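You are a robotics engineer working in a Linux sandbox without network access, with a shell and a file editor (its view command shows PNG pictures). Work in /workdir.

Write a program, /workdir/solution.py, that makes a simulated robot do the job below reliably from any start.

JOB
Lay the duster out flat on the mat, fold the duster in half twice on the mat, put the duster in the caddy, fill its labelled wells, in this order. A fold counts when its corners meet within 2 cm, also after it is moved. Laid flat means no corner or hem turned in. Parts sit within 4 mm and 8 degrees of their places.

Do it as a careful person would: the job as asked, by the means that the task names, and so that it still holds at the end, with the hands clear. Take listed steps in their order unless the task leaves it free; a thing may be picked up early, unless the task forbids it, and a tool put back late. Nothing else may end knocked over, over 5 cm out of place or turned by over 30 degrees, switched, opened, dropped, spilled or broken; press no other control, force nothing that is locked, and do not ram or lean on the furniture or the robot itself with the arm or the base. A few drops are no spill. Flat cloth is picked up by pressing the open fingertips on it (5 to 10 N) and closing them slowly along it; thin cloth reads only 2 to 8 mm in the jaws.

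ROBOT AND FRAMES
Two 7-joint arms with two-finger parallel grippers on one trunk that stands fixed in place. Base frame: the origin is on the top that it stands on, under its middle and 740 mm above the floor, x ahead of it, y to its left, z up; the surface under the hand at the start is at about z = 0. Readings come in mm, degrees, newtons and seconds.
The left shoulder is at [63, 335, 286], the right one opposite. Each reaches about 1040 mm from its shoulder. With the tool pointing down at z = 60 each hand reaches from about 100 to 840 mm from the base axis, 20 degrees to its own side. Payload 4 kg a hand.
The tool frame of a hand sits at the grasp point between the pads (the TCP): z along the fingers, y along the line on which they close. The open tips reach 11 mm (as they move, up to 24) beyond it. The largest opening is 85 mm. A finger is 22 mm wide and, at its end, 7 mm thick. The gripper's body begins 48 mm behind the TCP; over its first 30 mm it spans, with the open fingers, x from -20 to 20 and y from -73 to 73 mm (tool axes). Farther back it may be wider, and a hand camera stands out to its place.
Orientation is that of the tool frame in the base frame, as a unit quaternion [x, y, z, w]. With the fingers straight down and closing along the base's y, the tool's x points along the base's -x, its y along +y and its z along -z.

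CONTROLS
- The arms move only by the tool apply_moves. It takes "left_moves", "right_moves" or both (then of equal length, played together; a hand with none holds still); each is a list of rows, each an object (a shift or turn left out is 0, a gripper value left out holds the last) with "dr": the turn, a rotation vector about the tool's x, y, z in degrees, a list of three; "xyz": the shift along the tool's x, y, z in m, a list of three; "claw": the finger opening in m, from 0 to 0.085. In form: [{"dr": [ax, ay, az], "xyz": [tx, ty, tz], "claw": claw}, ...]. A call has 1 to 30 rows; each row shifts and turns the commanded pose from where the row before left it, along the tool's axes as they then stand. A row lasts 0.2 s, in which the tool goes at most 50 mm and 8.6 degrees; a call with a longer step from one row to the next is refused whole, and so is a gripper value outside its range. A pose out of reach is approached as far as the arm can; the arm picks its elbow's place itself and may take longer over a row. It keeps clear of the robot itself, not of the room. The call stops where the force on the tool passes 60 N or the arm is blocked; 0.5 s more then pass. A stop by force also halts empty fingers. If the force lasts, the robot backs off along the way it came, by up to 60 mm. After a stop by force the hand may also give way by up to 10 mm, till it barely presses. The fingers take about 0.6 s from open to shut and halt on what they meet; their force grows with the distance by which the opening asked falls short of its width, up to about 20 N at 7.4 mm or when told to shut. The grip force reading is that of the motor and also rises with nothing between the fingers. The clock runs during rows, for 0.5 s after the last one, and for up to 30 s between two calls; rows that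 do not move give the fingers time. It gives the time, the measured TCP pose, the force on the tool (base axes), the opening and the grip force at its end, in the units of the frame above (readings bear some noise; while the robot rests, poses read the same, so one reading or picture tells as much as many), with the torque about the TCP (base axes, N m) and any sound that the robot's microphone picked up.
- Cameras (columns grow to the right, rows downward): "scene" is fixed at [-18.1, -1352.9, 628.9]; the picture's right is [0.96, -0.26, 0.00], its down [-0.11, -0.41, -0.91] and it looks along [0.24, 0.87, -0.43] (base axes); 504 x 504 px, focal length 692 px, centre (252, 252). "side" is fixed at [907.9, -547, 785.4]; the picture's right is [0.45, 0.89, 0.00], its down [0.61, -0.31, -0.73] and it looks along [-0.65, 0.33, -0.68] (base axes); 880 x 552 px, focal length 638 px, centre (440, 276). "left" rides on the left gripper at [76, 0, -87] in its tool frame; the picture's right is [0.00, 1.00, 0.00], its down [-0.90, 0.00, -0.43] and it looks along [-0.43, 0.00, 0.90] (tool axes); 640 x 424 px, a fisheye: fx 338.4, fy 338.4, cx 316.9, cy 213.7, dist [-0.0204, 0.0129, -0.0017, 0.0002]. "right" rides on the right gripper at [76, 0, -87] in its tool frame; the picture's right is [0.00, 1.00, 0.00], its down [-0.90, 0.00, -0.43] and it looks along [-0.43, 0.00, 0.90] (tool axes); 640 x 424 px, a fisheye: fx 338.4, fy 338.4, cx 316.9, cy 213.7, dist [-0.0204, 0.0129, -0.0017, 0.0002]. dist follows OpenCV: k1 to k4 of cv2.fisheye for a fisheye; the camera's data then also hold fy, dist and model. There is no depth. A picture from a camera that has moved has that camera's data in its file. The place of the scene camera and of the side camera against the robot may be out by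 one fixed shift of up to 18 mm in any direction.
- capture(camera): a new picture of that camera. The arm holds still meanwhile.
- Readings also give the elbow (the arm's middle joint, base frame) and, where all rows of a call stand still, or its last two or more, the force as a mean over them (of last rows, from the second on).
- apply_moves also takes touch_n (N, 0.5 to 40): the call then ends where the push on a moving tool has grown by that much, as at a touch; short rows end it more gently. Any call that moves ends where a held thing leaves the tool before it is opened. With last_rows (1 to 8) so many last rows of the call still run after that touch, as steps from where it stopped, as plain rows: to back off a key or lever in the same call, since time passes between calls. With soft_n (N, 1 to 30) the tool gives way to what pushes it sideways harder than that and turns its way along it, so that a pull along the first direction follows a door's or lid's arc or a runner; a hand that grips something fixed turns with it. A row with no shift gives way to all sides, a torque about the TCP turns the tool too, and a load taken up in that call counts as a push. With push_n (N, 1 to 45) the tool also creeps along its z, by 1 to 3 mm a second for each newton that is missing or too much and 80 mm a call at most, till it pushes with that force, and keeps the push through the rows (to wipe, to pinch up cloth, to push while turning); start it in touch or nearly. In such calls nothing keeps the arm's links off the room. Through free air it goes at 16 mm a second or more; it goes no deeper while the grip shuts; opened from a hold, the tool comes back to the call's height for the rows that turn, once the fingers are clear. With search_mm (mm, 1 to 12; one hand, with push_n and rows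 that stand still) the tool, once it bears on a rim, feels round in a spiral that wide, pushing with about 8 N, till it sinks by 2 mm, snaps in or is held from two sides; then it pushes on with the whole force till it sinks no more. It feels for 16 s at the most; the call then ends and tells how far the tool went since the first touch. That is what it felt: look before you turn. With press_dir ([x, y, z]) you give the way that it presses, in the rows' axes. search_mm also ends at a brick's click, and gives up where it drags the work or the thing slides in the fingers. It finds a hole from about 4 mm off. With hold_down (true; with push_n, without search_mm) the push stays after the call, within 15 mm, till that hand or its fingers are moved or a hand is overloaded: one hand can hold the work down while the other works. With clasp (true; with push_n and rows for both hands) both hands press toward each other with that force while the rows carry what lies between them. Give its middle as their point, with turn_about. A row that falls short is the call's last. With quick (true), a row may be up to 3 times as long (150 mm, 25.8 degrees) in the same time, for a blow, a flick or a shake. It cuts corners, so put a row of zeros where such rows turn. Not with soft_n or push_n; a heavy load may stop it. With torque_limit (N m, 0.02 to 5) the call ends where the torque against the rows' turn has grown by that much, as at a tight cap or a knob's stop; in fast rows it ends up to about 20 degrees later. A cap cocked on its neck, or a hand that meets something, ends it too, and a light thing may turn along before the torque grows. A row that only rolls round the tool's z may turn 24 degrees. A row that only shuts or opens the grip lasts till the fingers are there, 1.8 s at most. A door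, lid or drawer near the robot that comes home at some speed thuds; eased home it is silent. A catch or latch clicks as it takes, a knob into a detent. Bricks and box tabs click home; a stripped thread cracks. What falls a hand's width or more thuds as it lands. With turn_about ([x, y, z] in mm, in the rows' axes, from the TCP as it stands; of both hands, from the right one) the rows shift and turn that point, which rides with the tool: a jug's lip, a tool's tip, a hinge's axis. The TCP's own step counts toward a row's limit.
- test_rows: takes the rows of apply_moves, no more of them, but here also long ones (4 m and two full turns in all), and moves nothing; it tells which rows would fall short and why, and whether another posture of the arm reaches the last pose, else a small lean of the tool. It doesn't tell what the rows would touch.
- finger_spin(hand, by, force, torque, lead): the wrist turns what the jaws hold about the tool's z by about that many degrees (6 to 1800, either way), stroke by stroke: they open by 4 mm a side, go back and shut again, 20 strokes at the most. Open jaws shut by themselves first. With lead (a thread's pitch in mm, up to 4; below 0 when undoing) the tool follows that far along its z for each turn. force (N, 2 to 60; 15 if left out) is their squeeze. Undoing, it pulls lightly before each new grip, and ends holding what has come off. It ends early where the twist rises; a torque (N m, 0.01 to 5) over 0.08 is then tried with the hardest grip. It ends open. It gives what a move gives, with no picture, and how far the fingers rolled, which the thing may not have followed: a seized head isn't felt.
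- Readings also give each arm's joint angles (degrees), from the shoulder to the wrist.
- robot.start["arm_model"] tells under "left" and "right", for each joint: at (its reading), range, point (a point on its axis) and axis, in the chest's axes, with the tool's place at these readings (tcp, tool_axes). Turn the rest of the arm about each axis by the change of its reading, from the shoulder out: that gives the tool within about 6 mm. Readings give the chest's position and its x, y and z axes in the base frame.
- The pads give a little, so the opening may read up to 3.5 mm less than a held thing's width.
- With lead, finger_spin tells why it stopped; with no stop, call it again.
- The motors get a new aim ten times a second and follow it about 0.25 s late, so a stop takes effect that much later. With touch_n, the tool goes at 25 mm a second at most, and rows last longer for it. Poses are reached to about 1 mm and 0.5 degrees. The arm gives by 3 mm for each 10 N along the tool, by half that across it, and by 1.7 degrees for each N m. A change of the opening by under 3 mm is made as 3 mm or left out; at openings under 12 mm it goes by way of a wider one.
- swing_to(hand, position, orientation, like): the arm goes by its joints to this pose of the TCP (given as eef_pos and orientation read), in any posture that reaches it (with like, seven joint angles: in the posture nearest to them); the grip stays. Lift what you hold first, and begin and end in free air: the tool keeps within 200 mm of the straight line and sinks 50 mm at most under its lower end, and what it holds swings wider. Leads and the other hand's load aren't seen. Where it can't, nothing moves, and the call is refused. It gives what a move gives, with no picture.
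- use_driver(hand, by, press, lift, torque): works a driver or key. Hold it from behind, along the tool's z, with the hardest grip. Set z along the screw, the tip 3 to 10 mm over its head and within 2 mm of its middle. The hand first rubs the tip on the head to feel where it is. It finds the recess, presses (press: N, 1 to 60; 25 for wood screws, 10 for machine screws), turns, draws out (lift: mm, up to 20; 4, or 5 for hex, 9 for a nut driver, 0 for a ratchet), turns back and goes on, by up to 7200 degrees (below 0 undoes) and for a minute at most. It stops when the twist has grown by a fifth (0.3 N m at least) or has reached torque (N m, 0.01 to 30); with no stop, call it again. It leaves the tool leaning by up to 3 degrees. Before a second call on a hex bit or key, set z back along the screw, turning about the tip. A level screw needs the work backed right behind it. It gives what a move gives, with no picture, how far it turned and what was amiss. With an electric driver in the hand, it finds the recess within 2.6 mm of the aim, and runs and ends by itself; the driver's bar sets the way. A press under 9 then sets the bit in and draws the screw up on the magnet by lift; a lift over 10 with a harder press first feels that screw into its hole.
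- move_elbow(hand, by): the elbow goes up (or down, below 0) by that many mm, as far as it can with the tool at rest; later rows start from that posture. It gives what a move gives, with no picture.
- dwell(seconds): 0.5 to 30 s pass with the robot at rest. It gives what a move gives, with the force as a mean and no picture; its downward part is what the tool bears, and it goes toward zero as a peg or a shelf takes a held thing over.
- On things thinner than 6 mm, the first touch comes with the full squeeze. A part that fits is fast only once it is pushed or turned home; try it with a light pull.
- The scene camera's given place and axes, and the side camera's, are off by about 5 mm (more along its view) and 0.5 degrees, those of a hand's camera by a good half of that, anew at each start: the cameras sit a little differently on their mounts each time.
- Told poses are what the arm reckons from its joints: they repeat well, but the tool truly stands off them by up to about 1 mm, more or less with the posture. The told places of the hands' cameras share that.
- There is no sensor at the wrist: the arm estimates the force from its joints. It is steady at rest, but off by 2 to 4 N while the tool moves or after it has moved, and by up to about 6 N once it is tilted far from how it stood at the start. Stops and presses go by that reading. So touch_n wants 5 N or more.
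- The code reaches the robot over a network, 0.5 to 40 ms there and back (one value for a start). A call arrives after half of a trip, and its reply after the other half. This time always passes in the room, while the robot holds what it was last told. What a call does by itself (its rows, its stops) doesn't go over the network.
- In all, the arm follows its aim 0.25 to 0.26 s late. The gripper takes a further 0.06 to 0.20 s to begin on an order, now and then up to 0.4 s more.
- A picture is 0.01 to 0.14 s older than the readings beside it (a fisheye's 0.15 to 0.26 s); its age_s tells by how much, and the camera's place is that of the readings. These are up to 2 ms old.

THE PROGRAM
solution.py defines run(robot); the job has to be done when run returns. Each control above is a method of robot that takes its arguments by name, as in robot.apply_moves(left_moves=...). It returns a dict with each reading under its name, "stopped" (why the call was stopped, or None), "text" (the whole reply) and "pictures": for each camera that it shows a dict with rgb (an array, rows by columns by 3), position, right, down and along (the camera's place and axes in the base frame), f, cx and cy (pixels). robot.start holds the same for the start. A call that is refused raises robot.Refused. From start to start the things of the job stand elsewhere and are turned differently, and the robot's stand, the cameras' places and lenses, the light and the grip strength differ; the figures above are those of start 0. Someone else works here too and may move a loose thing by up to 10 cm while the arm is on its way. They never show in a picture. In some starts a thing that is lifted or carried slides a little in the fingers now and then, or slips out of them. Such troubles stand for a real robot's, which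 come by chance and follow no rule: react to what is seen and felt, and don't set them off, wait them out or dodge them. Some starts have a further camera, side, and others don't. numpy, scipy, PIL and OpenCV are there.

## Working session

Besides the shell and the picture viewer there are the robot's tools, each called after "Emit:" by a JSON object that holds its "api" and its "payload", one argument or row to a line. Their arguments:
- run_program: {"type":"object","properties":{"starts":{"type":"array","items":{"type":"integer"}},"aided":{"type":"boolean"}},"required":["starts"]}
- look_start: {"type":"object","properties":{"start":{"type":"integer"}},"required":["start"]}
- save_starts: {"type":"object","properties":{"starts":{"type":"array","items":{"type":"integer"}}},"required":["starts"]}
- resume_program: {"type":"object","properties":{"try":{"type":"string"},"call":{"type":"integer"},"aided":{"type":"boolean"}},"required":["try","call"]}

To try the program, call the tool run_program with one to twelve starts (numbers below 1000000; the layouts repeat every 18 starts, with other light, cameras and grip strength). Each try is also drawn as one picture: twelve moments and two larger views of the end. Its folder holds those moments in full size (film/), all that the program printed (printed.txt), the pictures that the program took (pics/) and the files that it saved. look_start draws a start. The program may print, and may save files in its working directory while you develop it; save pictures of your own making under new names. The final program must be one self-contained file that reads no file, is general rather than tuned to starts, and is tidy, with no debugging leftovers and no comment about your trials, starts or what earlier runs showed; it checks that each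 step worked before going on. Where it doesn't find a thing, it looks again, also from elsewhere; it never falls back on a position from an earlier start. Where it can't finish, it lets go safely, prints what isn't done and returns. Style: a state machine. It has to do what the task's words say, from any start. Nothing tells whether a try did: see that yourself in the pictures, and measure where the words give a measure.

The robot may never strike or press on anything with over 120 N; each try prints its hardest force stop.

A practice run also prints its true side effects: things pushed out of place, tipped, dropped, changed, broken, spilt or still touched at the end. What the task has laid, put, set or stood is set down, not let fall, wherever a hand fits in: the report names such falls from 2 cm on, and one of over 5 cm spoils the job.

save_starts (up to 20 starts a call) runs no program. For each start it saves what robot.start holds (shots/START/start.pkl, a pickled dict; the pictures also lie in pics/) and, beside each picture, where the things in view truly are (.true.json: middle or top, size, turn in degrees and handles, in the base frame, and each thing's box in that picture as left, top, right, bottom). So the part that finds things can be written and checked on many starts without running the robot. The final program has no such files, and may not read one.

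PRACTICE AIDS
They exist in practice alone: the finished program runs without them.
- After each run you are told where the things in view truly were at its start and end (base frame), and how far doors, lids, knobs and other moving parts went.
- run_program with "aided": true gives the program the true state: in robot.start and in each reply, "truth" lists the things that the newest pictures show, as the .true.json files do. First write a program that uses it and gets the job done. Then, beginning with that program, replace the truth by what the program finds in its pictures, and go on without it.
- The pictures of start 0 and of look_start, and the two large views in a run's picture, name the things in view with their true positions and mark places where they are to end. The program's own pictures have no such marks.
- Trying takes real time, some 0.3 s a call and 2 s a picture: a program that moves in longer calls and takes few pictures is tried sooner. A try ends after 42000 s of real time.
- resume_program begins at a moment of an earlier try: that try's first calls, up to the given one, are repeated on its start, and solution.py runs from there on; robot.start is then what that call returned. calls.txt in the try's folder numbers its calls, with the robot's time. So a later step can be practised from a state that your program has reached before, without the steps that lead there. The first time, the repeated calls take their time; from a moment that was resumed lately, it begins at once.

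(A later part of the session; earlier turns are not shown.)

```bash
cd /workdir && cat src/p4_cloth.py
```

```text
# ---------------------------------------------------------------- the duster

OUTWARD = np.array([[-1.0, -1, 0], [1, -1, 0], [1, 1, 0], [-1, 1, 0]])      # toward each corner
HALF = CLOTH, CLOTH / 2 - 6, 18                   # the folded duster's length and width, and their tolerance
ROUGH_HALF = CLOTH - 10, CLOTH / 2 - 10, 40
QUARTER = CLOTH / 2 - 2, CLOTH / 2 - 2, 19


class Shape:
    """The duster's outline from above, with its corners at (-u, -v), (+u, -v), (+u, +v) and (-u, +v)."""

    def __init__(self, area, outline):
        self.area, self.outline = area, outline
        turn = wrap(cv2.minAreaRect(outline[:, :2].astype(np.float32))[2], 90)
        diagonals = Rotation.from_euler("z", turn, degrees=True).apply(unit(OUTWARD))
        corners, bluntness = [], []
        for diagonal in diagonals:
            depth = (outline @ diagonal).max() - outline @ diagonal
            corners.append(outline[depth < 1.5].mean(0) + diagonal * 2)
            bluntness.append(np.ptp(outline[depth < 6] @ np.cross(UP, diagonal)))
        self.corners, self.bluntness = np.array(corners), np.array(bluntness)
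        self.middle = self.corners.mean(0)
        self.sides = np.linalg.norm(np.roll(self.corners, -1, 0) - self.corners, axis=1)

    def measures(self, length, width, tolerance):
        """Whether it is a whole rectangle of this size along u and v."""
        return (np.abs(self.sides - [length, width] * 2).max() < tolerance
                and self.area > 0.9 * (length - tolerance / 2) * (width - tolerance / 2))

    def lies_open(self):
        """Whether it lies on the mat in one layer, but for its corners."""
        return self.measures(CLOTH, CLOTH, 70) and span(self.middle, (90, 60)) < 110

    def end_at(self, level):
        """The point of the outline that lies farthest toward +u, within a finger's width of a value of v."""
        return np.array([self.outline[np.abs(self.outline[:, 1] - level) < 11, 0].max(), level, 0.0])

    def neighbours(self):
        """Places just inside the two points that look most like the ends of one hem; the right one first."""
        steps = np.linalg.norm(np.roll(self.outline, -1, 0) - self.outline, axis=1)
        marks = np.arange(0, steps.sum(), 3.0)
        points = self.outline[np.searchsorted(np.cumsum(steps), marks)]
        back, ahead = (unit(np.roll(points, shift, 0) - points) for shift in (11, -11))
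        angles = np.degrees(np.arccos(np.clip((back * ahead).sum(1), -1, 1)))
        places = points + unit(back + ahead) * 33
        contour = self.outline[:, :2].astype(np.float32)
        tips = [i for i in np.flatnonzero(angles == ndimage.minimum_filter1d(angles, 21, mode="wrap"))
                if angles[i] < 150 and cv2.pointPolygonTest(contour, places[i, :2].tolist(), True) > 8]

        def cost(pair):
            one, other = pair
            hem = abs(wrap(marks[one] - marks[other], steps.sum()))
            return (np.abs(angles[list(pair)] - 88).sum() + 0.3 * abs(hem - CLOTH)
                    + 0.1 * abs(span(points[one], points[other]) - CLOTH) + 0.04 * (points[one] + points[other])[0])

        pairs = [pair for pair in itertools.combinations(tips, 2) if 150 < span(*places[list(pair)]) < CLOTH - 25]
        return sorted(places[list(min(pairs, key=cost))], key=lambda place: place @ along(115)) if pairs else None


def cloth_mask(plan):
    mask = tidy(is_cloth(plan.rgb), 3)
    return cv2.morphologyEx(mask.astype(np.uint8), cv2.MORPH_CLOSE, np.ones((5, 5), np.uint8)) > 0


def find_cloth(view, middle, reach, z):
    """The shape of the duster, lying at about height z, or None."""
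    plan = Plan(view, middle, reach, z)
    patches = plan.outlines(cloth_mask(plan))
    return Shape(*patches[0]) if patches and patches[0][0] > 6000 else None


def cloth_tip(view, middle, reach, z, heading):
    """The point of the duster near a place that lies farthest toward a heading, or None."""
    plan = Plan(view, middle, reach, z, 0.7)
    patches = [points for area, points in plan.outlines(cloth_mask(plan)) if area > 200]
    if not patches:
        return None
    points = np.vstack(patches)
    tip = points[np.argmax(points @ along(heading))]
    return tip if np.abs(tip - middle)[:2].max() < reach - 3 else None


def across(lean_u, lean_v):
    """Jaws closing along u and the camera toward +v, then leant toward +u and +v."""
    return tip_over(90, lean_v) * down(90, lean_u, 0)


HANGING = down(-10, 28, 175), down(25, 5, 90)      # the left and the right hand, holding the duster up

# The folded duster's way into the tray: its closed corner's place in the tray's frame, and the turn.
INTO_TRAY = (-130, 175, 55, -65), (-66, 118, 65, -85), (-12, 54, 65, -95), (40, -10, 55, -95), (76, -54, 22, -95)

# The second fold turns the strip's end over like a page.  Each entry gives the fingertips' distance along
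# the strip from the fold, their height, and how the hand leans toward +u and +v.
PAGE = {
    "left": [(140, 42, 0, 8), (110, 72, -8, 10), (66, 104, -8, 14), (6, 120, -5, 14),
             (-58, 98, -6, 10), (-113, 55, -6, 8), (-147, 17, -6, 6)],
    "right": [(142, 42, 50, 0), (110, 70, 42, 0), (60, 105, 18, -5), (0, 120, -15, -5),
              (-68, 98, -38, -3), (-123, 55, -43, 0), (-160, 15, -43, 0)],
}
FROM_HEMS = {"left": 155.0, "right": 38.0}


def page_poses(corner, heading, first, last):
    """Both hands' poses on a part of the way over, given the hems' corner that lies still and the strip's heading."""
    return {hand: [by_tips(at(corner + along(heading) * (CLOTH / 2 + ahead) + along(heading + 90) * FROM_HEMS[hand], z),
                           across(*leans)) for ahead, z, *leans in PAGE[hand][first:last]] for hand in HANDS}


def side_by_side(middle, heading, distance, left, right):
    """Poses for the two hands' fingertips on a level line, the right one toward the heading."""
    half = along(heading) * distance / 2
    return by_tips(middle - half, left), by_tips(middle + half, right)


def both(pairs):
    """Pairs of poses as the arguments of a move."""
    return dict(zip(HANDS, map(list, zip(*pairs))))
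```

```bash
cd /workdir && cat src/p5_job.py
```

```text
# ---------------------------------------------------------------- looking round

HOVER = 155.0                                  # a TCP height at which a hand clears all the items
HEAPED, RUMPLED, OPEN, FLAT, HALVED, QUARTERED, STOWED = range(7)


class Bench:
    """What is known of the things on the bench, and the ways to look at them."""

    def __init__(self, robot):
        self.arms = Arms(robot)
        self.mount = np.zeros(6)
        self.white = np.ones(3)
        self.caddy = None
        self.places = {}            # each item's foot and axis
        self.filled = []            # the items that stand in their wells
        self.stage = HEAPED         # how far the duster has got
        self.shape = None           # the duster as last seen
        self.lead = 45.0            # the heading of the folded duster's closed corner

    def view(self, picture=None):
        picture = picture or self.arms.robot.capture(camera="right")["pictures"]["right"]
        return View(picture, self.arms.frame, self.mount, self.white)

    def view_from(self, pose, left=None):
        """Take the right hand, open, to a pose and look; the left one may go to a pose meanwhile."""
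        way = [(*station, 85) for station in self.arms.route("right", pose)]
        self.arms.move(right=way, rest=1, slack=40, **({"left": [left] * len(way)} if left else {}))
        self.arms.raise_elbow("right")
        return self.view()

    def overhead(self, middle, height):
        """The pose from which the picture is centred on a place and the fingers hide little."""
        return by_camera(at(middle, height), down(90, -13))

    def ground(self, points):
        """The height of what a thing rests on at these places."""
        in_tray = np.abs(self.caddy.local(points)[..., :2]).max(-1) < Caddy.TRAY
        return np.where(in_tray, self.heap() - 8, np.where(self.caddy.distance(points) < 0, Caddy.TOP, 0.0))

    def heap(self):
        return {HEAPED: 56.0, STOWED: 22.0}.get(self.stage, 12.0)

    def first_look(self):
        """Find the caddy, learn from its wells how the camera sits, and give the pictures taken."""
        arms = self.arms
        aside = heading_of(arms.place("left") - arms.foot("left")) - 8
        parked = at(arms.foot("left") + along(aside) * 300, 330), down(aside)
        view, out = self.view(), heading_of(arms.place("right") - arms.foot("right"))
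        for turn, reach in ((0, 560), (30, 500), (-25, 500), (15, 400)):
            if find_wells(view):
                break
            view = self.view_from((at(arms.foot("right") + along(out + turn) * reach, 300), down(out + turn)),
                                  left=parked)
        wells = find_wells(view)
        if not wells:
            raise Trouble("the caddy was not found")
        caddy = Caddy.through(wells)
        row = caddy.place(0, Caddy.ROW)
        out = heading_of(row - arms.foot("right"))
        ahead = out + wrap(caddy.heading - out, 180)
        pictures = [view.picture]
        for turn, height in ((-90, 150), (10, 300), (90, 150)):
            arms.go(right=(at(row, height), down(ahead + turn)), left=parked, rest=1)
            pictures.append(self.view().picture)
        self.mount, misfit = calibrate(pictures, arms.frame)
        wells = find_wells(self.view(pictures[-1]))
        if misfit > 0.8 or not wells:
            raise Trouble("the pictures of the wells do not agree")
        self.white = table_colour([self.view(picture) for picture in pictures[1:]], Caddy.through(wells))
        return pictures

    def find_frame(self, wells_picture):
        """Find the mat and work in its frame from now on; give the picture that showed it."""
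        arms = self.arms
        caddy = Caddy.through(find_wells(self.view(wells_picture)))
        toward = heading_of(caddy.middle)
        for ahead, left, height in ((270, 60, 470), (230, 110, 520), (330, 20, 520)):
            lookout = along(toward) * ahead + along(toward + 90) * left
            view = self.view_from(by_camera(at(lookout, height), down(toward + 90, -13)))
            mat = find_mat(view)
            if mat:
                toward = heading_of(caddy.middle - mat[0])
                arms.frame = Frame(mat[0], toward + wrap(mat[1] - toward, 90))
                self.caddy = Caddy.through(find_wells(self.view(wells_picture)))
                return view.picture
        raise Trouble("the mat was not found")

    def check_caddy(self, view):
        """Make sure from a view, or from others, where the caddy stands; True if it has not moved."""
        empty = [name for name in Caddy.WELLS if name not in self.filled]

        def in_place(view):
            wells = trace_wells(view, self.caddy)
            return sum(span(wells[name], self.caddy.well(name)) < 5 for name in empty if name in wells)

        for side in (None, 0, 70, -70):
            if side is not None:
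                view = self.view_from(self.overhead(self.caddy.place(side - 30, 130), 320))
            wells = {name: place for name, place in find_wells(view, 2).items() if name in empty}
            found = Caddy.through(wells) if len(wells) > 1 else None
            if in_place(view) >= min(2, len(empty)):
                self.caddy = found if len(wells) > 2 else self.caddy
                return True
            if found and abs(wrap(found.heading - self.caddy.heading)) < 45:
                for name in self.filled:
                    self.places[name] = at(found.well(name), Caddy.FLOOR), UP
                self.caddy = found
                return False
        raise Trouble("the caddy was not found")

    def find_items(self, views):
        """Find the items that are not in their wells, from more sides where the views leave doubt."""
        lookouts = [by_camera([470, 0, 340], down(10, 8)), by_camera([420, 150, 360], down(-60, 5)),
                    self.overhead([220, 60], 470), by_camera([560, 200, 330], down(20, 0)),
                    by_camera([330, -60, 330], down(70, 0))]
        missing = [name for name in ITEMS if name not in self.filled]
        for count, lookout in enumerate(lookouts):
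            views.append(self.view_from(lookout))
            for name in list(missing) if len(views) > 2 else ():
                foot, axis, score, lead = find_item(views[-3:], ITEMS[name], np.array([330.0, 80, 0]), 360, self.ground)
                if score > 0.33 and lead > 0.1 - 0.03 * count:
                    self.places[name] = foot, axis
                    missing.remove(name)
            if not missing:
                return
        raise Trouble(f"the {missing[0]} was not found")


# ---------------------------------------------------------------- moving the items

SPOTS = [np.array([u, v, 0.0]) for u in range(590, 220, -24) for v in range(-70, 330, 24)]


def in_the_way(foot):
    """Whether a thing at this place would hinder the work with the duster."""
    return foot[0] < 335 or foot[1] < 250


def upright_pose(hold, foot, camera):
    """The hand's pose in which an item, held so, stands on a place."""
    rot = down(camera, math.degrees(math.atan2(-hold[1][0], -hold[1][2])))
    return foot - rot.apply(hold[0]), rot


class Porter(Bench):
    """Takes the items with the right hand, carries them and stands them down.

    A hold is an item's foot and axis in the tool frame.
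    """

    def posts(self, but):
        """The things that the hand has to keep clear of, as upright posts."""
        posts = [(self.arms.foot("right"), 55, 340), (self.arms.frame.from_base([0, 0, 0]), 80, 900)]
        for name, (foot, axis) in self.places.items():
            item = ITEMS[name]
            if name != but and axis[2] > 0.7:
                posts.append((foot, item.width / 2, foot[2] + item.height + 2))
            elif name != but:
                posts += [(foot + axis * item.height * share, item.width / 2 + 4, foot[2] + item.width / 2)
                          for share in (0.1, 0.37, 0.63, 0.9)]
        return posts

    def room_at(self, pose, name, gap, hold=None):
        """How much room the right hand has at a pose, with the item in it if a hold is given."""
        hand = pose[0] + pose[1].apply(hand_points(round(gap)))
        load = [pose[0] + pose[1].apply(item_points(ITEMS[name], *hold))] if hold else []
        return min(room(np.vstack([hand, *load]), self.posts(name), self.caddy, self.heap()), hand[:, 2].min() + 14)

    def can_be_at(self, pose, name, least):
        """Whether the open hand has this much room at a pose, and gets there from above."""
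        return (self.room_at(pose, name, ITEMS[name].width + 20) > least
                and all(self.arms.reaches("right", (place, pose[1])) for place in (pose[0], at(pose[0], HOVER))))

    def grasps(self, name, for_well):
        """The ways to take an item, as (cost, pose)."""
        item, (foot, axis) = ITEMS[name], self.places[name]
        out = heading_of(foot - self.arms.foot("right"))
        if axis[2] > 0.7:
            best = self.caddy.heading + 20 if for_well else out
            return [(0.12 * lean + 0.02 * abs(wrap(out + turn - best)),
                     (foot + UP * item.grip, down(out + turn, lean)))
                    for lean in ((0,) if for_well else (0, 10, 20, 28, 36)) for turn in range(-135, 136, 15)]
        choices = []
        for lean, bank, side, share in itertools.product(range(-24, 45, 8), (0, -12, 12), (0, 180), (0.53, 0.68, 0.33)):
            rot = tip_over(heading_of(axis) + 90, bank) * down(heading_of(axis) + side, lean, heading_of(axis))
            middle = foot + axis * min(item.height * share, item.grip)
            floor = foot[2] - item.width / 2 + 3 + (item.width / 2 + 14) * abs(rot.apply([0, 1, 0])[2])
            back = max(0.0, (by_tips(at(middle, floor), rot, item.width)[0][2] - middle[2]) / -rot.apply(UP)[2])
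            cost = 0.2 * abs(lean - 28) + 0.3 * abs(bank) + side / 30 + 30 * abs(share - 0.53)
            choices.append((cost, (middle - rot.apply(UP) * back, rot)))
        return choices

    def grasp_pose(self, name, least, for_well=False):
        gap = ITEMS[name].width + 20
        choices = [(cost - min(self.room_at(pose, name, gap), 16), pose) for cost, pose in self.grasps(name, for_well)]
        return next((pose for _, pose in sorted(choices, key=lambda choice: choice[0])
                     if self.can_be_at(pose, name, least)), None)

    def free_spots(self, name):
        """Places where an item can stand, the best first."""
        others = self.posts(name)
        here = self.arms.place("right")
        free = [spot for spot in SPOTS if self.caddy.distance(spot) > 62
                and all(span(spot, foot) > radius + 52 for foot, radius, _ in others)]
        if self.stage == STOWED:
            return sorted(free, key=lambda spot: span(spot, here))
        return sorted(free, key=lambda spot: span(spot, here) + 2000 if in_the_way(spot)
                      else 2 * abs(spot[1] - min(310, 560 - spot[0] / 2)) - spot[0])

    def spot_pose(self, name, hold):
        """A pose in which the held item stands on a free place, or failing that lies there easy to take."""
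        arms = self.arms
        start = arms.pose("right")
        camera = attitude(start[1])[0]
        turns = sorted(range(-180, 180, 15), key=abs)
        spots = self.free_spots(name)
        standing = (upright_pose(hold, spot, camera + turn) for spot in spots for turn in turns)
        headings = (heading_of(spots[0] - arms.foot("right")) + side for side in (100, -100, 130, -130))
        yaws = [Rotation.from_euler("z", heading - heading_of(start[1].apply(hold[1])), degrees=True)
                for heading in headings]
        lying = ((at(spot, ITEMS[name].width / 2) - (yaw * start[1]).apply(hold[0] + hold[1] * 50), yaw * start[1])
                 for spot in spots if spot[1] < 280 for yaw in yaws)
        for pose in itertools.chain(standing, lying):
            if self.can_be_at(pose, name, 8) and self.room_at(pose, name, ITEMS[name].width, hold) > 12:
                way = arms.between("right", start, pose)
                if all(arms.reaches("right", way(share)) for share in (0.3, 0.55, 0.8)):
                    return pose
        raise Trouble(f"there is no free place for the {name}")

    def sight(self, name, grasp):
        """Look at an item from above the pose to take it in; True if it is where it was thought to be."""
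        item, (foot, axis) = ITEMS[name], self.places[name]
        above = at(grasp[0], HOVER + foot[2]), grasp[1]
        aside = above[0] + at(grasp[1].apply([50, 0, 0]), 0), grasp[1]
        roomy = self.room_at(aside, name, 85) > 10 and self.arms.reaches("right", aside)
        find = find_standing if axis[2] > 0.7 else find_lying
        middle = foot + axis * item.height / 2
        *place, score = find([self.view_from(aside if roomy else above)], item, middle, 110, self.ground)
        in_place = span(place[0], foot) < 9 and place[1] @ axis > 0.98
        if score < (0.12 if in_place else 0.22):
            raise Trouble(f"the {name} is not where it was")
        self.places[name] = tuple(place)
        return in_place

    def take(self, name, pose):
        """Lower the hand round an item, grip it and give the hold."""
        arms, item = self.arms, ITEMS[name]
        above = at(pose[0], HOVER + self.places[name][0][2]), pose[1]
        arms.move(right=[(*station, item.width + 20) for station in arms.route("right", above)])
        free = arms.force("right")[2]
        if arms.go(right=pose, step=10, touch_n=15) or arms.force("right")[2] > free + 7:
            raise Trouble(f"the hand met something at the {name}")
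        arms.go(right=pose)
        arms.go(right=(None, None, 0), rest=1)
        foot, axis = self.places[name]
        place, rot = arms.pose("right")
        flat = np.array([1, 0, 1])
        hold = rot.inv().apply(foot - place) * flat, unit(rot.inv().apply(axis) * flat)
        return self.check_hold(name, hold)[0]

    def check_hold(self, name, hold):
        """Look how the item sits in the fingers; give the hold, whether it is as it was, and the view."""
        if abs(self.arms.gap("right") - ITEMS[name].width) > 5:
            raise Trouble(f"the {name} is not in the hand")
        view = self.view()
        seen = find_held(view, ITEMS[name], self.arms.pose("right"), hold)
        same = np.linalg.norm(seen[0] - hold[0]) < 4 and seen[1] @ hold[1] > math.cos(math.radians(4))
        return hold if same else seen, same, view

    def carry(self, name, hold, end):
        """Carry the held item to a little above a pose, as low as the things on the way allow."""
        arms, item = self.arms, ITEMS[name]
        start = arms.pose("right")
        base = max(start[0][2], end[0][2]) + 18
        bends = [np.array([u, v, 0.0]) for u in (230, 290, 360, 450) for v in (0, 120, 220, 290)]

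        def length(bend):
            return span(start[0], bend) + span(bend, end[0])

        heights = (0, 24), (0, 10), (24, 10), (60, 10), (110, 10)
        for (lift, margin), bend in itertools.product(heights, [None, *sorted(bends, key=length)[:9]]):
            way = [(at(place, base + lift), rot) for place, rot in (start, end)]
            if bend is not None:
                turned = arms.between("right", *way)(span(start[0], bend) / length(bend))[1]
                way.insert(1, (at(bend, base + lift), turned))
            least = min(margin, *(self.room_at(pose, name, item.width, hold) - 1 for pose in (way[0], way[-1])))
            if all(self.room_at(arms.between("right", *leg)(share), name, item.width, hold) > least
                   for leg in zip(way, way[1:]) for share in np.linspace(0, 1, 14)):
                break
        arms.move(right=[*way, (end[0] + UP * 18, end[1])], step=22, rest=1)

    def let_go(self, name):
        arms = self.arms
        arms.go(right=(None, None, ITEMS[name].width + 18), rest=1)
        arms.go(right=(at(arms.place("right"), HOVER), None), step=30)

    def stand_down(self, name, hold):
        """Stand the held item on a free place."""
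        arms = self.arms
        pose = self.spot_pose(name, hold)
        self.carry(name, hold, pose)
        spot, upright = pose[0] + pose[1].apply(hold[0]), pose[1].apply(hold[1])[2] > 0.7
        for _ in range(3):
            hold, same, _ = self.check_hold(name, hold)
            if same or not upright:
                break
            pose = upright_pose(hold, spot, attitude(pose[1])[0])
            arms.move(right=[(arms.place("right") + UP * 8, None), (pose[0] + UP * 12, pose[1])], step=15, rest=1)
        if not arms.go(right=(pose[0] + UP, pose[1]), step=5, touch_n=12):
            arms.settle("right")
        place, rot = arms.pose("right")
        self.places[name] = place + rot.apply(hold[0]), UP if upright else rot.apply(hold[1])
        self.let_go(name)

    def insert(self, name, hold):
        """Stand the held item in its well; False if it has slid in the fingers on the way."""
        arms, caddy, item = self.arms, self.caddy, ITEMS[name]
        beside = at(caddy.well(name) + along(caddy.heading + 90) * (50 + item.width / 2), 0)
        self.carry(name, hold, upright_pose(hold, beside, caddy.heading))
        hold, same, view = self.check_hold(name, hold)
        well = trace_disc(view, caddy.well(name), Caddy.WELLS[name][1])
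        if not same or well is None:
            self.stand_down(name, hold)
            return False
        place, rot = upright_pose(hold, well, caddy.heading)
        arms.move(right=[(at(arms.place("right"), place[2] + 14), rot), (place + UP * 14, rot)], step=15, rest=1)
        hold, same, _ = self.check_hold(name, hold)
        if not same:
            self.stand_down(name, hold)
            return False
        for height in (7, 4):
            arms.go(right=(place + UP * height, rot))
        seated = place[2] - Caddy.TOP + Caddy.FLOOR
        for _ in range(2):
            arms.go(right=(at(place, seated - 2), rot), step=4, touch_n=8)
            if arms.place("right")[2] > seated + 8:
                arms.call("apply_moves", right_moves=[{}] * 3, push_n=9, search_mm=5)
            if arms.place("right")[2] < seated + 8:
                self.places[name] = at(well, Caddy.FLOOR), UP
                self.let_go(name)
                return True
            arms.go(right=(place + UP * 5, rot))
        self.stand_down(name, self.check_hold(name, hold)[0])
        return False
```

```bash
cd /workdir && cat src/p3_items.py src/harness.py; cat b.sh r2.sh r3.sh res.py build.py
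```

```text
# ---------------------------------------------------------------- the things for the wells

@dataclasses.dataclass(frozen=True)
class Item:
    """A round thing: its size, the height to grip it at and its painted bands."""

    width: float
    height: float
    grip: float
    bands: tuple        # (paint, from, to, radius, whether its upper face shows)
    rings: tuple        # (height, radius) of its ends and of the edges between its colours


ITEMS = {
    "polish": Item(52, 46, 46, (("blue", 6, 46, 26, True),),
                   ((5.5, 25.5), (31, 25.5), (33, 26), (46, 26))),
    "grease": Item(30, 80, 54, (("green", 0, 28, 14, False), ("dark", 61, 80, 15, True)),
                   ((0.5, 14), (29, 14), (58, 14), (61, 15), (80, 15))),
    "brush": Item(26, 106, 66, (("wood", 0, 66, 13, False), ("dark", 79, 106, 12.5, True)),
                  ((0, 13), (66.5, 13), (79.5, 12.6), (104, 12.6))),
    "oil": Item(35, 108, 62, (("red", 29, 62, 17.5, False), ("red", 75, 89, 7, True)),
                ((0, 17.5), (29, 17.7), (62.5, 17.7), (75, 7), (89, 7))),
}


def unit(vectors):
    return vectors / (np.linalg.norm(vectors, axis=-1, keepdims=True) + 1e-9)


def ring(radius, angles, height):
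    return [at(along(angle) * radius, height) for angle in angles]


def facing_frames(view, points, axes):
    """For each axis through a point, axes that run toward the camera, sideways and along it."""
    sight = view.place - points
    front = unit(sight - axes * (sight * axes).sum(-1, keepdims=True))
    return np.stack([front, np.cross(axes, front), axes], 1)


def painted(view, paint, feet, frames, marks):
    """For each pose, the share of the marks that are seen on a paint."""
    return view.sample(view.paints[paint], feet[:, None] + np.array(marks) @ frames, 0.0).mean(1)


def band_contrast(view, band, feet, axes):
    """For each pose, how much more of a band's paint lies inside its outline than around it.

    Also gives the band's apparent size as a weight.
    """
    paint, start, end, radius, capped = band
    sight = view.place - (feet + axes * end)
    distance = np.linalg.norm(sight, axis=-1)
    facing = (sight * axes).sum(-1) / distance
    share = functools.partial(painted, view, paint, feet, facing_frames(view, feet + axes * end, axes))
    heights = np.linspace(start + 3, end - 2, 4)
    weight = (end - start) * 2 * radius * np.sqrt(1 - np.minimum(facing ** 2, 1))
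    total = weight * (share([m for z in heights for m in ring(radius, (-55, -20, 20, 55), z)])
                      - share([m for z in heights for m in ring(radius + 3.5, (-90, 90), z)]))
    if capped:
        face = math.pi * radius ** 2 * np.maximum(facing, 0)
        total += face * (share(ring(radius - 3, range(0, 360, 45), end))
                         - share(ring(radius + 3.5, range(90, 271, 30), end)))
        weight = weight + face
    return total / distance, weight / distance


def likeness(views, item, feet, axes):
    """How well, up to 1, the views show an item with its foot and axis at each of these poses."""
    def overall(shares):
        return (shares.mean(0) + shares.min(0)) / 2

    found = np.array([[band_contrast(view, band, feet, axes) for view in views] for band in item.bands])
    totals, weights = found[:, :, 0], found[:, :, 1]
    return (overall(totals.sum(1) / (weights.sum(1) + 0.1)) + overall(totals / (weights + 0.1)).max(0)) / 2


def distinctness(views, item, feet, axes):
    """For each pose, how clearly, up to 1, the colour changes across the item's flanks and rings."""
    flanks = [(z, radius) for (low, radius), (high, upper) in zip(item.rings, item.rings[1:])
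              if abs(upper - radius) < 2 for z in np.arange(low + 3, high - 1, 8)]
    pairs = ([[mark for z, radius in flanks for mark in ring(radius + off, (-90, 90), z)] for off in (-3, 3)],
             [[mark for z, radius in item.rings for mark in ring(radius, (-40, 0, 40), z + off)] for off in (-4, 4)])
    found = []
    for view, pair in itertools.product(views, pairs):
        frames = facing_frames(view, feet + axes * item.height / 2, axes)
        one, other = (np.log(view.colours(feet[:, None] + np.array(marks) @ frames) + 0.1) for marks in pair)
        found.append(np.nan_to_num(np.tanh(np.linalg.norm(one - other, axis=-1) / 0.6)).mean(1))
    return np.mean(found, 0)


def level_grid(middle, reach, pitch):
    steps = np.arange(-reach, reach + pitch / 2, pitch)
    return np.stack(np.meshgrid(steps, steps, [0.0]), -1).reshape(-1, 3) + middle


def find_standing(views, item, middle, reach, ground):
    """The likeliest foot and axis of an upright item, and its likeness; ground gives the height at places."""
    for reach, pitch in ((reach, 4.0), (5.0, 0.5)):
        feet = level_grid(middle, reach, pitch)
        feet[:, 2] = ground(feet)
        scores = np.concatenate([likeness(views, item, some, np.tile(UP, (len(some), 1)))
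                                 for some in np.array_split(feet, len(feet) // 8000 + 1)])
        near = (scores > scores.max() - 0.03) & (np.linalg.norm(feet - feet[scores.argmax()], axis=1) < 6)
        middle = feet[near].mean(0)
    return middle, UP, scores.max()


def find_lying(views, item, middle, reach, ground):
    """The same for an item that lies on its side."""
    paint, start, end, radius, _ = item.bands[0]
    steps = np.arange(-reach, reach + 1, 4.0)
    cells = np.stack([*np.meshgrid(steps, steps), np.zeros((len(steps),) * 2)], -1) + middle
    cells[..., 2] = ground(cells) + item.width / 2
    seen = np.mean([view.sample(view.paints[paint], cells, 0.0) for view in views], 0)
    blobs = ndimage.gaussian_filter(seen, radius / 8) - ndimage.gaussian_filter(seen, radius / 2)
    centres = cells.reshape(-1, 3)[np.argsort(-blobs, axis=None)[:250]]
    headings = np.arange(0, 360, 12.0)
    for _ in range(2):
        axes = np.repeat([along(heading) for heading in headings], len(centres), 0)
        feet = np.tile(centres, (len(headings), 1)) - axes * (start + end) / 2
        scores = likeness(views, item, feet, axes) + distinctness(views, item, feet, axes)
        scores -= 0.15 * (ground(feet) != ground(feet + axes * item.height))
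        near = (scores > scores.max() - 0.02) & (axes @ axes[scores.argmax()] > 0.95)
        near &= np.linalg.norm(feet - feet[scores.argmax()], axis=1) < 12
        foot, axis = feet[near].mean(0), unit(axes[near].mean(0))
        centres = level_grid(foot + axis * (start + end) / 2, 7, 1.0)
        headings = heading_of(axis) + np.arange(-12, 13, 2.0)
    return foot, axis, likeness(views, item, foot[None], axis[None])[0]


def find_item(views, item, middle, reach, ground):
    """An item's foot and axis, its likeness, and by how much standing or lying leads over the other."""
    poses = [find(views, item, middle, reach, ground) for find in (find_standing, find_lying)]
    standing, lying = (score + distinctness(views, item, foot[None], axis[None])[0] for foot, axis, score in poses)
    lead = standing - lying + (0.35 if item.height < item.width else 0.03)
    return *poses[int(lead < 0)], abs(lead)


def edge_match(view, item, feet, axes, blur):
    """For each pose of an item that runs up and down in the picture, how well edges lie on its outline."""
    level, upright = (cv2.GaussianBlur(edges, (0, 0), blur) for edges in view.edges)
    frames = facing_frames(view, feet, axes)

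    def found(edges, marks):
        return view.sample(edges, feet[:, None] + np.array(marks) @ frames, 0.0).mean(1)

    distance = np.median(np.linalg.norm(np.cross(view.place - feet, axes), axis=-1))
    flank = math.degrees(math.acos(min(0.9, item.width / 2 / distance)))
    sides = [mark for (low, radius), (high, upper) in zip(item.rings, item.rings[1:]) if abs(upper - radius) < 2
             for z in np.arange(low + 2, high - 1, 4) for mark in ring(radius, (-flank, flank), z)]
    total = 2 * found(upright, sides)
    for height, radius in item.rings:
        total += found(level, ring(radius, range(-48, 49, 8), height))
    for sign, (height, radius) in ((-1, item.rings[0]), (1, item.rings[-1])):
        faced = sign * ((view.place - feet - axes * height) * axes).sum(-1) > 0
        total += faced * found(level, ring(radius, range(132, 229, 8), height))
    paint, start, end, radius, _ = item.bands[0]
    within, beyond = (found(view.paints[paint], [mark for z in heights for mark in ring(radius, (-25, 25), z)])
                      for heights in (np.linspace(start + 3, end - 3, 6), [start - 7, start - 14]))
    aslant = np.linalg.norm(np.cross(unit(view.place - feet - axes * item.grip), axes), axis=-1)
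    return (total / (len(item.rings) + 3) + 0.15 * within - 0.3 * beyond) * np.minimum(aslant / 0.2, 1)


def find_held(view, item, pose, hold):
    """How an item sits between the fingers now, given how it sat: its foot and axis in the tool frame."""
    place, rot = pose
    foot, axis = hold
    pivot = foot - axis * (foot @ axis)
    ways = np.array([np.cross([0, 1, 0], axis), -axis])
    best = np.array([0.0, 9.0, 0.0])
    for pitch, counts, blur in ((1.5, (8, 12, 14), 2.2), (0.4, (8, 14, 8), 0.6)):
        ranges = [np.arange(-count, count + 1) * pitch * scale for count, scale in zip(counts, (1, 1, 1.4))]
        changes = np.stack(np.meshgrid(*ranges), -1).reshape(-1, 3) + best
        turns = Rotation.from_euler("y", changes[:, 2:], degrees=True)
        feet, axes = pivot + turns.apply(foot - pivot) + changes[:, :2] @ ways, turns.apply(axis)
        scores = edge_match(view, item, place + rot.apply(feet), rot.apply(axes), blur)
        scores -= (feet * -axes).sum(-1) > item.height + 18
        chosen = np.argmax(scores - np.abs(changes) @ [0.006, 0.001, 0.002] + 0.015 * np.minimum(changes[:, 1], 0))
        best = changes[chosen]
    return feet[chosen], axes[chosen]


# ---------------------------------------------------------------- room for the hand

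def box_points(middle, half):
    axes = [np.linspace(-size, size, int(size / 5) + 2) for size in half]
    grid = np.stack(np.meshgrid(*axes), -1).reshape(-1, 3)
    return grid[np.isclose(np.abs(grid), half).any(1)] + middle


@functools.cache
def hand_points(gap):
    """Points on the outside of a hand, in its tool frame."""
    wrist = [at(along(angle) * 44, z) for angle in range(0, 360, 20) for z in range(-330, -90, 15)]
    fingers = [box_points([0, side * (gap / 2 + 5), -8], [11, 5, 31]) for side in (-1, 1)]
    return np.vstack([*fingers, wrist, box_points([0, 0, -42], [15, 40 + gap / 3, 10]),
                      box_points([0, 0, -76], [20, 64 + gap / 9, 26]), box_points([81, 0, -97], [25, 21, 20]),
                      box_points([58, 0, -128], [22, 8, 22]), box_points([56, 0, -195], [18, 47, 20])])


def item_points(item, foot, axis):
    """Points on the outside of an item."""
    turn = Rotation.align_vectors([axis], [UP])[0]
    return foot + turn.apply([mark for z in np.linspace(0, item.height, 6)
                              for mark in ring(item.width / 2, range(0, 360, 30), z)])


def room(points, posts, caddy, heap):
    """The least distance of points from upright posts (foot, radius, height), the caddy and the wall.

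    heap is how high the duster rises in the caddy's tray.
    """
    def outside(level, above):
        return np.where((level > 0) & (above > 0), np.hypot(level, above), np.maximum(level, above)).min()

    heights = points[:, 2]
    gaps = [outside(np.linalg.norm((points - foot)[:, :2], axis=1) - radius, heights - height)
            for foot, radius, height in posts]
    in_tray = np.abs(caddy.local(points)[:, :2]).max(1) - Caddy.TRAY
    rim = np.maximum(caddy.distance(points), -in_tray)
    return min(*gaps, outside(rim, heights - Caddy.TOP), outside(in_tray, heights - heap),
               WALL - points[:, 1].max())
import pickle, time, json, traceback
STATE=None
_log=open('log.txt','w')
def log(*a): print(*a,file=_log,flush=True)
np.set_printoptions(precision=1,suppress=True,linewidth=200)
_UV=Frame((110,-103,0),-45)
class Spy:
    def __init__(s,r): s.r=r; s.start=r.start; s.Refused=r.Refused; s.n=0; s.last=r.start; s.truth={}; s.note(r.start)
    def note(s,L):
        for t in L.get('truth') or []: s.truth[t['name']+('_top' if 'top' in t else '')]=t
    def __getattr__(s,name):
        def f(**kw):
            if time.time()-T0>LIMIT or s.n>900: raise SystemError('harness limit')
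            try: L=getattr(s.r,name)(**kw)
            except s.r.Refused as e:
                log('REFUSED',name,e); raise
            s.n+=1; s.note(L)
            if name=='capture':
                log(f'#{s.n} capture',kw['camera'],_dust(L)); _items(L,s)
                if False: json.dump(L['truth'],open(f'truth_{s.n:03d}.json','w'))
                return L
            if name=='test_rows': log(f'#{s.n} test',L['text'][:300]); return L
            s.last=L
            hs=[h for h in HANDS if h+'_moves' in kw or kw.get('hand')==h] or HANDS
            for h in hs:
                log(f"#{s.n} t={L['clock']:.1f} {name[:2]} {h[0]} {_UV.from_base(L[h+'_eef_pos'])} F={_UV.turn.inv().apply(L[h+'_wrist_force'])} gap={L[h+'_finger_gap']} J={np.round(L[h+'_joint angles']).astype(int)}",L['stopped'] or '')
            ex=[l for l in L['text'].split('\n') if not re.match(r'(clock|left_|right_|chest|truth)',l)]
            ex=' '.join(ex).strip()
            if ex: log('     >',ex[:400])
            d=_dust(L)
            if d and d!=getattr(s,'_d',None) : log('     ',d)
            s.__dict__['_d']=d
            return L
        if name.startswith('_'): raise AttributeError(name)
        return f
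import re
def _items(L,s):
    seen=s.__dict__.setdefault('_i',{})
    for t in L.get('truth') or []:
        if any(k in t['name'] for k in('oil','polish','grease','brush')) or t['name']=='caddy' and 'centre' in t:
            now=(_UV.from_base(t['centre']),t.get('tilt',0)); was=seen.get(t['name'])
            if was is None or np.abs(was[0]-now[0]).max()>2 or abs(was[1]-now[1])>2: log('      true',t['name'],now[0],'tilt',now[1]); seen[t['name']]=now
def _dust(L):
    for t in L.get('truth') or []:
        if t['name']=='duster':
            c=np.array(t['own_corners']);d=c[:,None]-c[None]
            return f"own {np.round(_UV.from_base(c)).astype(int).tolist()} D {np.linalg.norm(d[...,:2],axis=-1).max():.0f}/{np.linalg.norm(d,axis=-1).max():.0f} open {t['lies_open']} top {t['top_z']}"
    return ''
STOP=None; FIRST=None; NOREC=True
def _wrap(name):
    f=globals()[name]
    def g(*a,**k):
        r=f(*a,**k)
        if name=='find_cloth' and r is not None: log('   cloth',np.round(r.corners[:,:2]).astype(int).tolist(),'sides',r.sides,'area',round(r.area/360**2,3),'blunt',r.bluntness)
        elif name in('find_standing','find_lying'): log('  ',name[5:],a[1].width,r[0],round(heading_of(r[1])),round(r[2],2))
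        elif name=='find_held': log('   held',a[1].width,r[0],'was',a[3][0],'tilt',round(math.degrees(math.atan2(r[1][0],-r[1][2])-math.atan2(a[3][1][0],-a[3][1][2])),1))
        elif name=='trace_disc':
            if sys._getframe(1).f_code.co_name not in('<dictcomp>','trace_wells'): log('   disc',a[1],r)
        else: log('  ',name,r)
        return r
    globals()[name]=g
import sys
for _n in('find_cloth','cloth_tip','find_standing','find_lying','find_held','trace_disc','calibrate','find_mat'): _wrap(_n)
def _dump(job):
    d={k:v for k,v in job.__dict__.items() if k not in('arms',)}
    def pl(v): return ('obj',type(v).__name__,v.__dict__) if type(v).__name__ in('Caddy','Shape') else v
    return {k:pl(v) for k,v in d.items()},job.arms.frame.__dict__,job.model
def make(robot):
    robot=Spy(robot); state='survey'
    if STATE:
        state,n,(d,fr,model)=pickle.loads(STATE); robot.start.update(model); robot.n=n
    job=Job(robot); job.model={k:robot.start[k] for k in('arm_model','chest position')}
    if STATE:
        for k,v in d.items():
            if isinstance(v,tuple) and v and isinstance(v[0],str) and v[0]=='obj': o=object.__new__(globals()[v[1]]); o.__dict__=v[2]; v=o
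            setattr(job,k,v)
        job.arms.frame.__dict__=fr
        if 'lead' not in d and job.stage: job.stage+=1
    for nm in [n for n in STATES if hasattr(job,n)]:
        def w(f=getattr(job,nm),nm=nm):
            log(f'== {nm} after call {robot.n} rt={time.time()-T0:.0f} cpu={time.process_time():.0f}')
            d=_dump(job); d=({k:v for k,v in d[0].items() if not callable(v) and k!='troubles'},)+d[1:]
            pickle.dump((nm,robot.n,d),open(f'state_{robot.n:03d}_{nm}.pkl','wb'))
            if nm==STOP or nm=='recover' and STOP and NOREC: return 'done'
            try: return f()
            except Trouble as t:
                log('!! TROUBLE',t)
                for c in ('side','right'):
                    if SNAP and c in CAMS: robot.capture(camera=c)
                raise
        setattr(job,nm,w)
    return job,FIRST or state
SNAP=False; LIMIT=2600; CAMS=['right']
STATES=['recover','survey','park','smooth','lay_anew','check','spread','fold_once','align','fold_twice','put_in','fill']
T0=time.time()
def run(robot):
    if 'side' in robot.start.get('pictures',{}) or STATE: CAMS.append('side')
    job,state=make(robot)
    try: job.run(state)
    except Trouble: pass
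    except Exception: log(traceback.format_exc())
    log(f'== end rt={time.time()-T0:.0f}')
def resume(robot,n=None):
    CAMS.append('side'); job,state=make(robot); job.arms.robot.n=n or job.arms.robot.n; return job,job.arms
def guarded(f):
    def run(robot):
        try: f(robot)
        except Exception: log(traceback.format_exc())
    return run
python build.py dev - && sed -i 's/^STOP=None; FIRST=None; NOREC=True/STOP="fill"; FIRST=None; NOREC=False/; s/if nm==STOP or/if nm in (STOP,STOP and "lay_anew") or/' solution.py
# build for a fold-2 resume: r2.sh RUN CALL [stop]
python build.py dev - $(ls runs/$1/state_$(printf %03d $2)_*.pkl | tail -1) && sed -i "s/^STOP=None/STOP=\"${3:-put_in}\"/" solution.py
# r3.sh extra RUN CALL
python build.py dev $1 $(ls runs/$2/state_$(printf %03d $3)_*.pkl | tail -1)
import sys,re,glob,collections,numpy as np
def rel(c,rot=0):
    a=np.radians(rot); R=np.array([[np.cos(a),-np.sin(a),0],[np.sin(a),np.cos(a),0],[0,0,1]]); return str(np.round((c[1:]-c[0])@R.T).astype(int).tolist()).replace(' ','')
for d in sorted(sum((glob.glob(f'runs/{a}_*') if '_' not in a else ['runs/'+a] for a in sys.argv[1:]),[]),key=lambda d:(d[:8],int(d.split('start')[1]))):
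    out=[]; c=None; T=collections.Counter(); it={}; seen=set(); st=''
    for l in open(d+'/log.txt'):
        m=re.search(r'own (\[\[.*\]\]) D (\S+)',l)
        if m: c=np.array(eval(m[1])); D=m[2]
        if l.startswith('=='):
            w=l.split(); st=w[1]+'#'+(w[4] if len(w)>4 else '')
            if w[1]=='put_in' and 'p' not in seen: seen.add('p'); out.append(f'mat A{c[0,:2].tolist()} {rel(c)} {D}')
            if w[1]=='lay_anew': out.append(st)
            if w[1]=='end' and c is not None: out.append(f'end {rel(c,90)} {D}')
        if l.startswith('!!'):
            k=l[11:].strip().replace('a move was stopped: stopped in row','row')[:44]; T[k]+=1
            if T[k]==1: out.append(f'<{st} {k}>')
        m=re.search(r'true (tool oil|polish|grease|round).*\[([^\]]*)\] tilt (\d+)',l)
        if m: it[m[1]]=float(m[2].split()[2])
    ok=sum(abs(it.get(k,0)-z)<1.5 for k,z in (('tool oil',58),('polish',27),('grease',44),('round',57)))
    print(d[5:],f'wells {ok}',' '.join(out))
import sys,glob,os,pickle,re
# usage: build.py final | dev [harness] [state.pkl]
parts=''.join(open(f).read().rstrip('\n')+'\n\n\n' for f in sorted(glob.glob('/workdir/src/p*.py'))).rstrip('\n')+'\n'
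open('/workdir/main.py','w').write(parts)
if sys.argv[1]=='final': out=parts
else:
    out=parts+'\n\n'+open('/workdir/src/harness.py').read()
    st=open(sys.argv[3],'rb').read() if len(sys.argv)>3 else None
    out+=f'\nSTATE={st!r}\n'
    if len(sys.argv)>2 and sys.argv[2]!='-': out+=open(sys.argv[2]).read()
open('/workdir/solution.py','w').write(out)
compile(out,'solution.py','exec')
```

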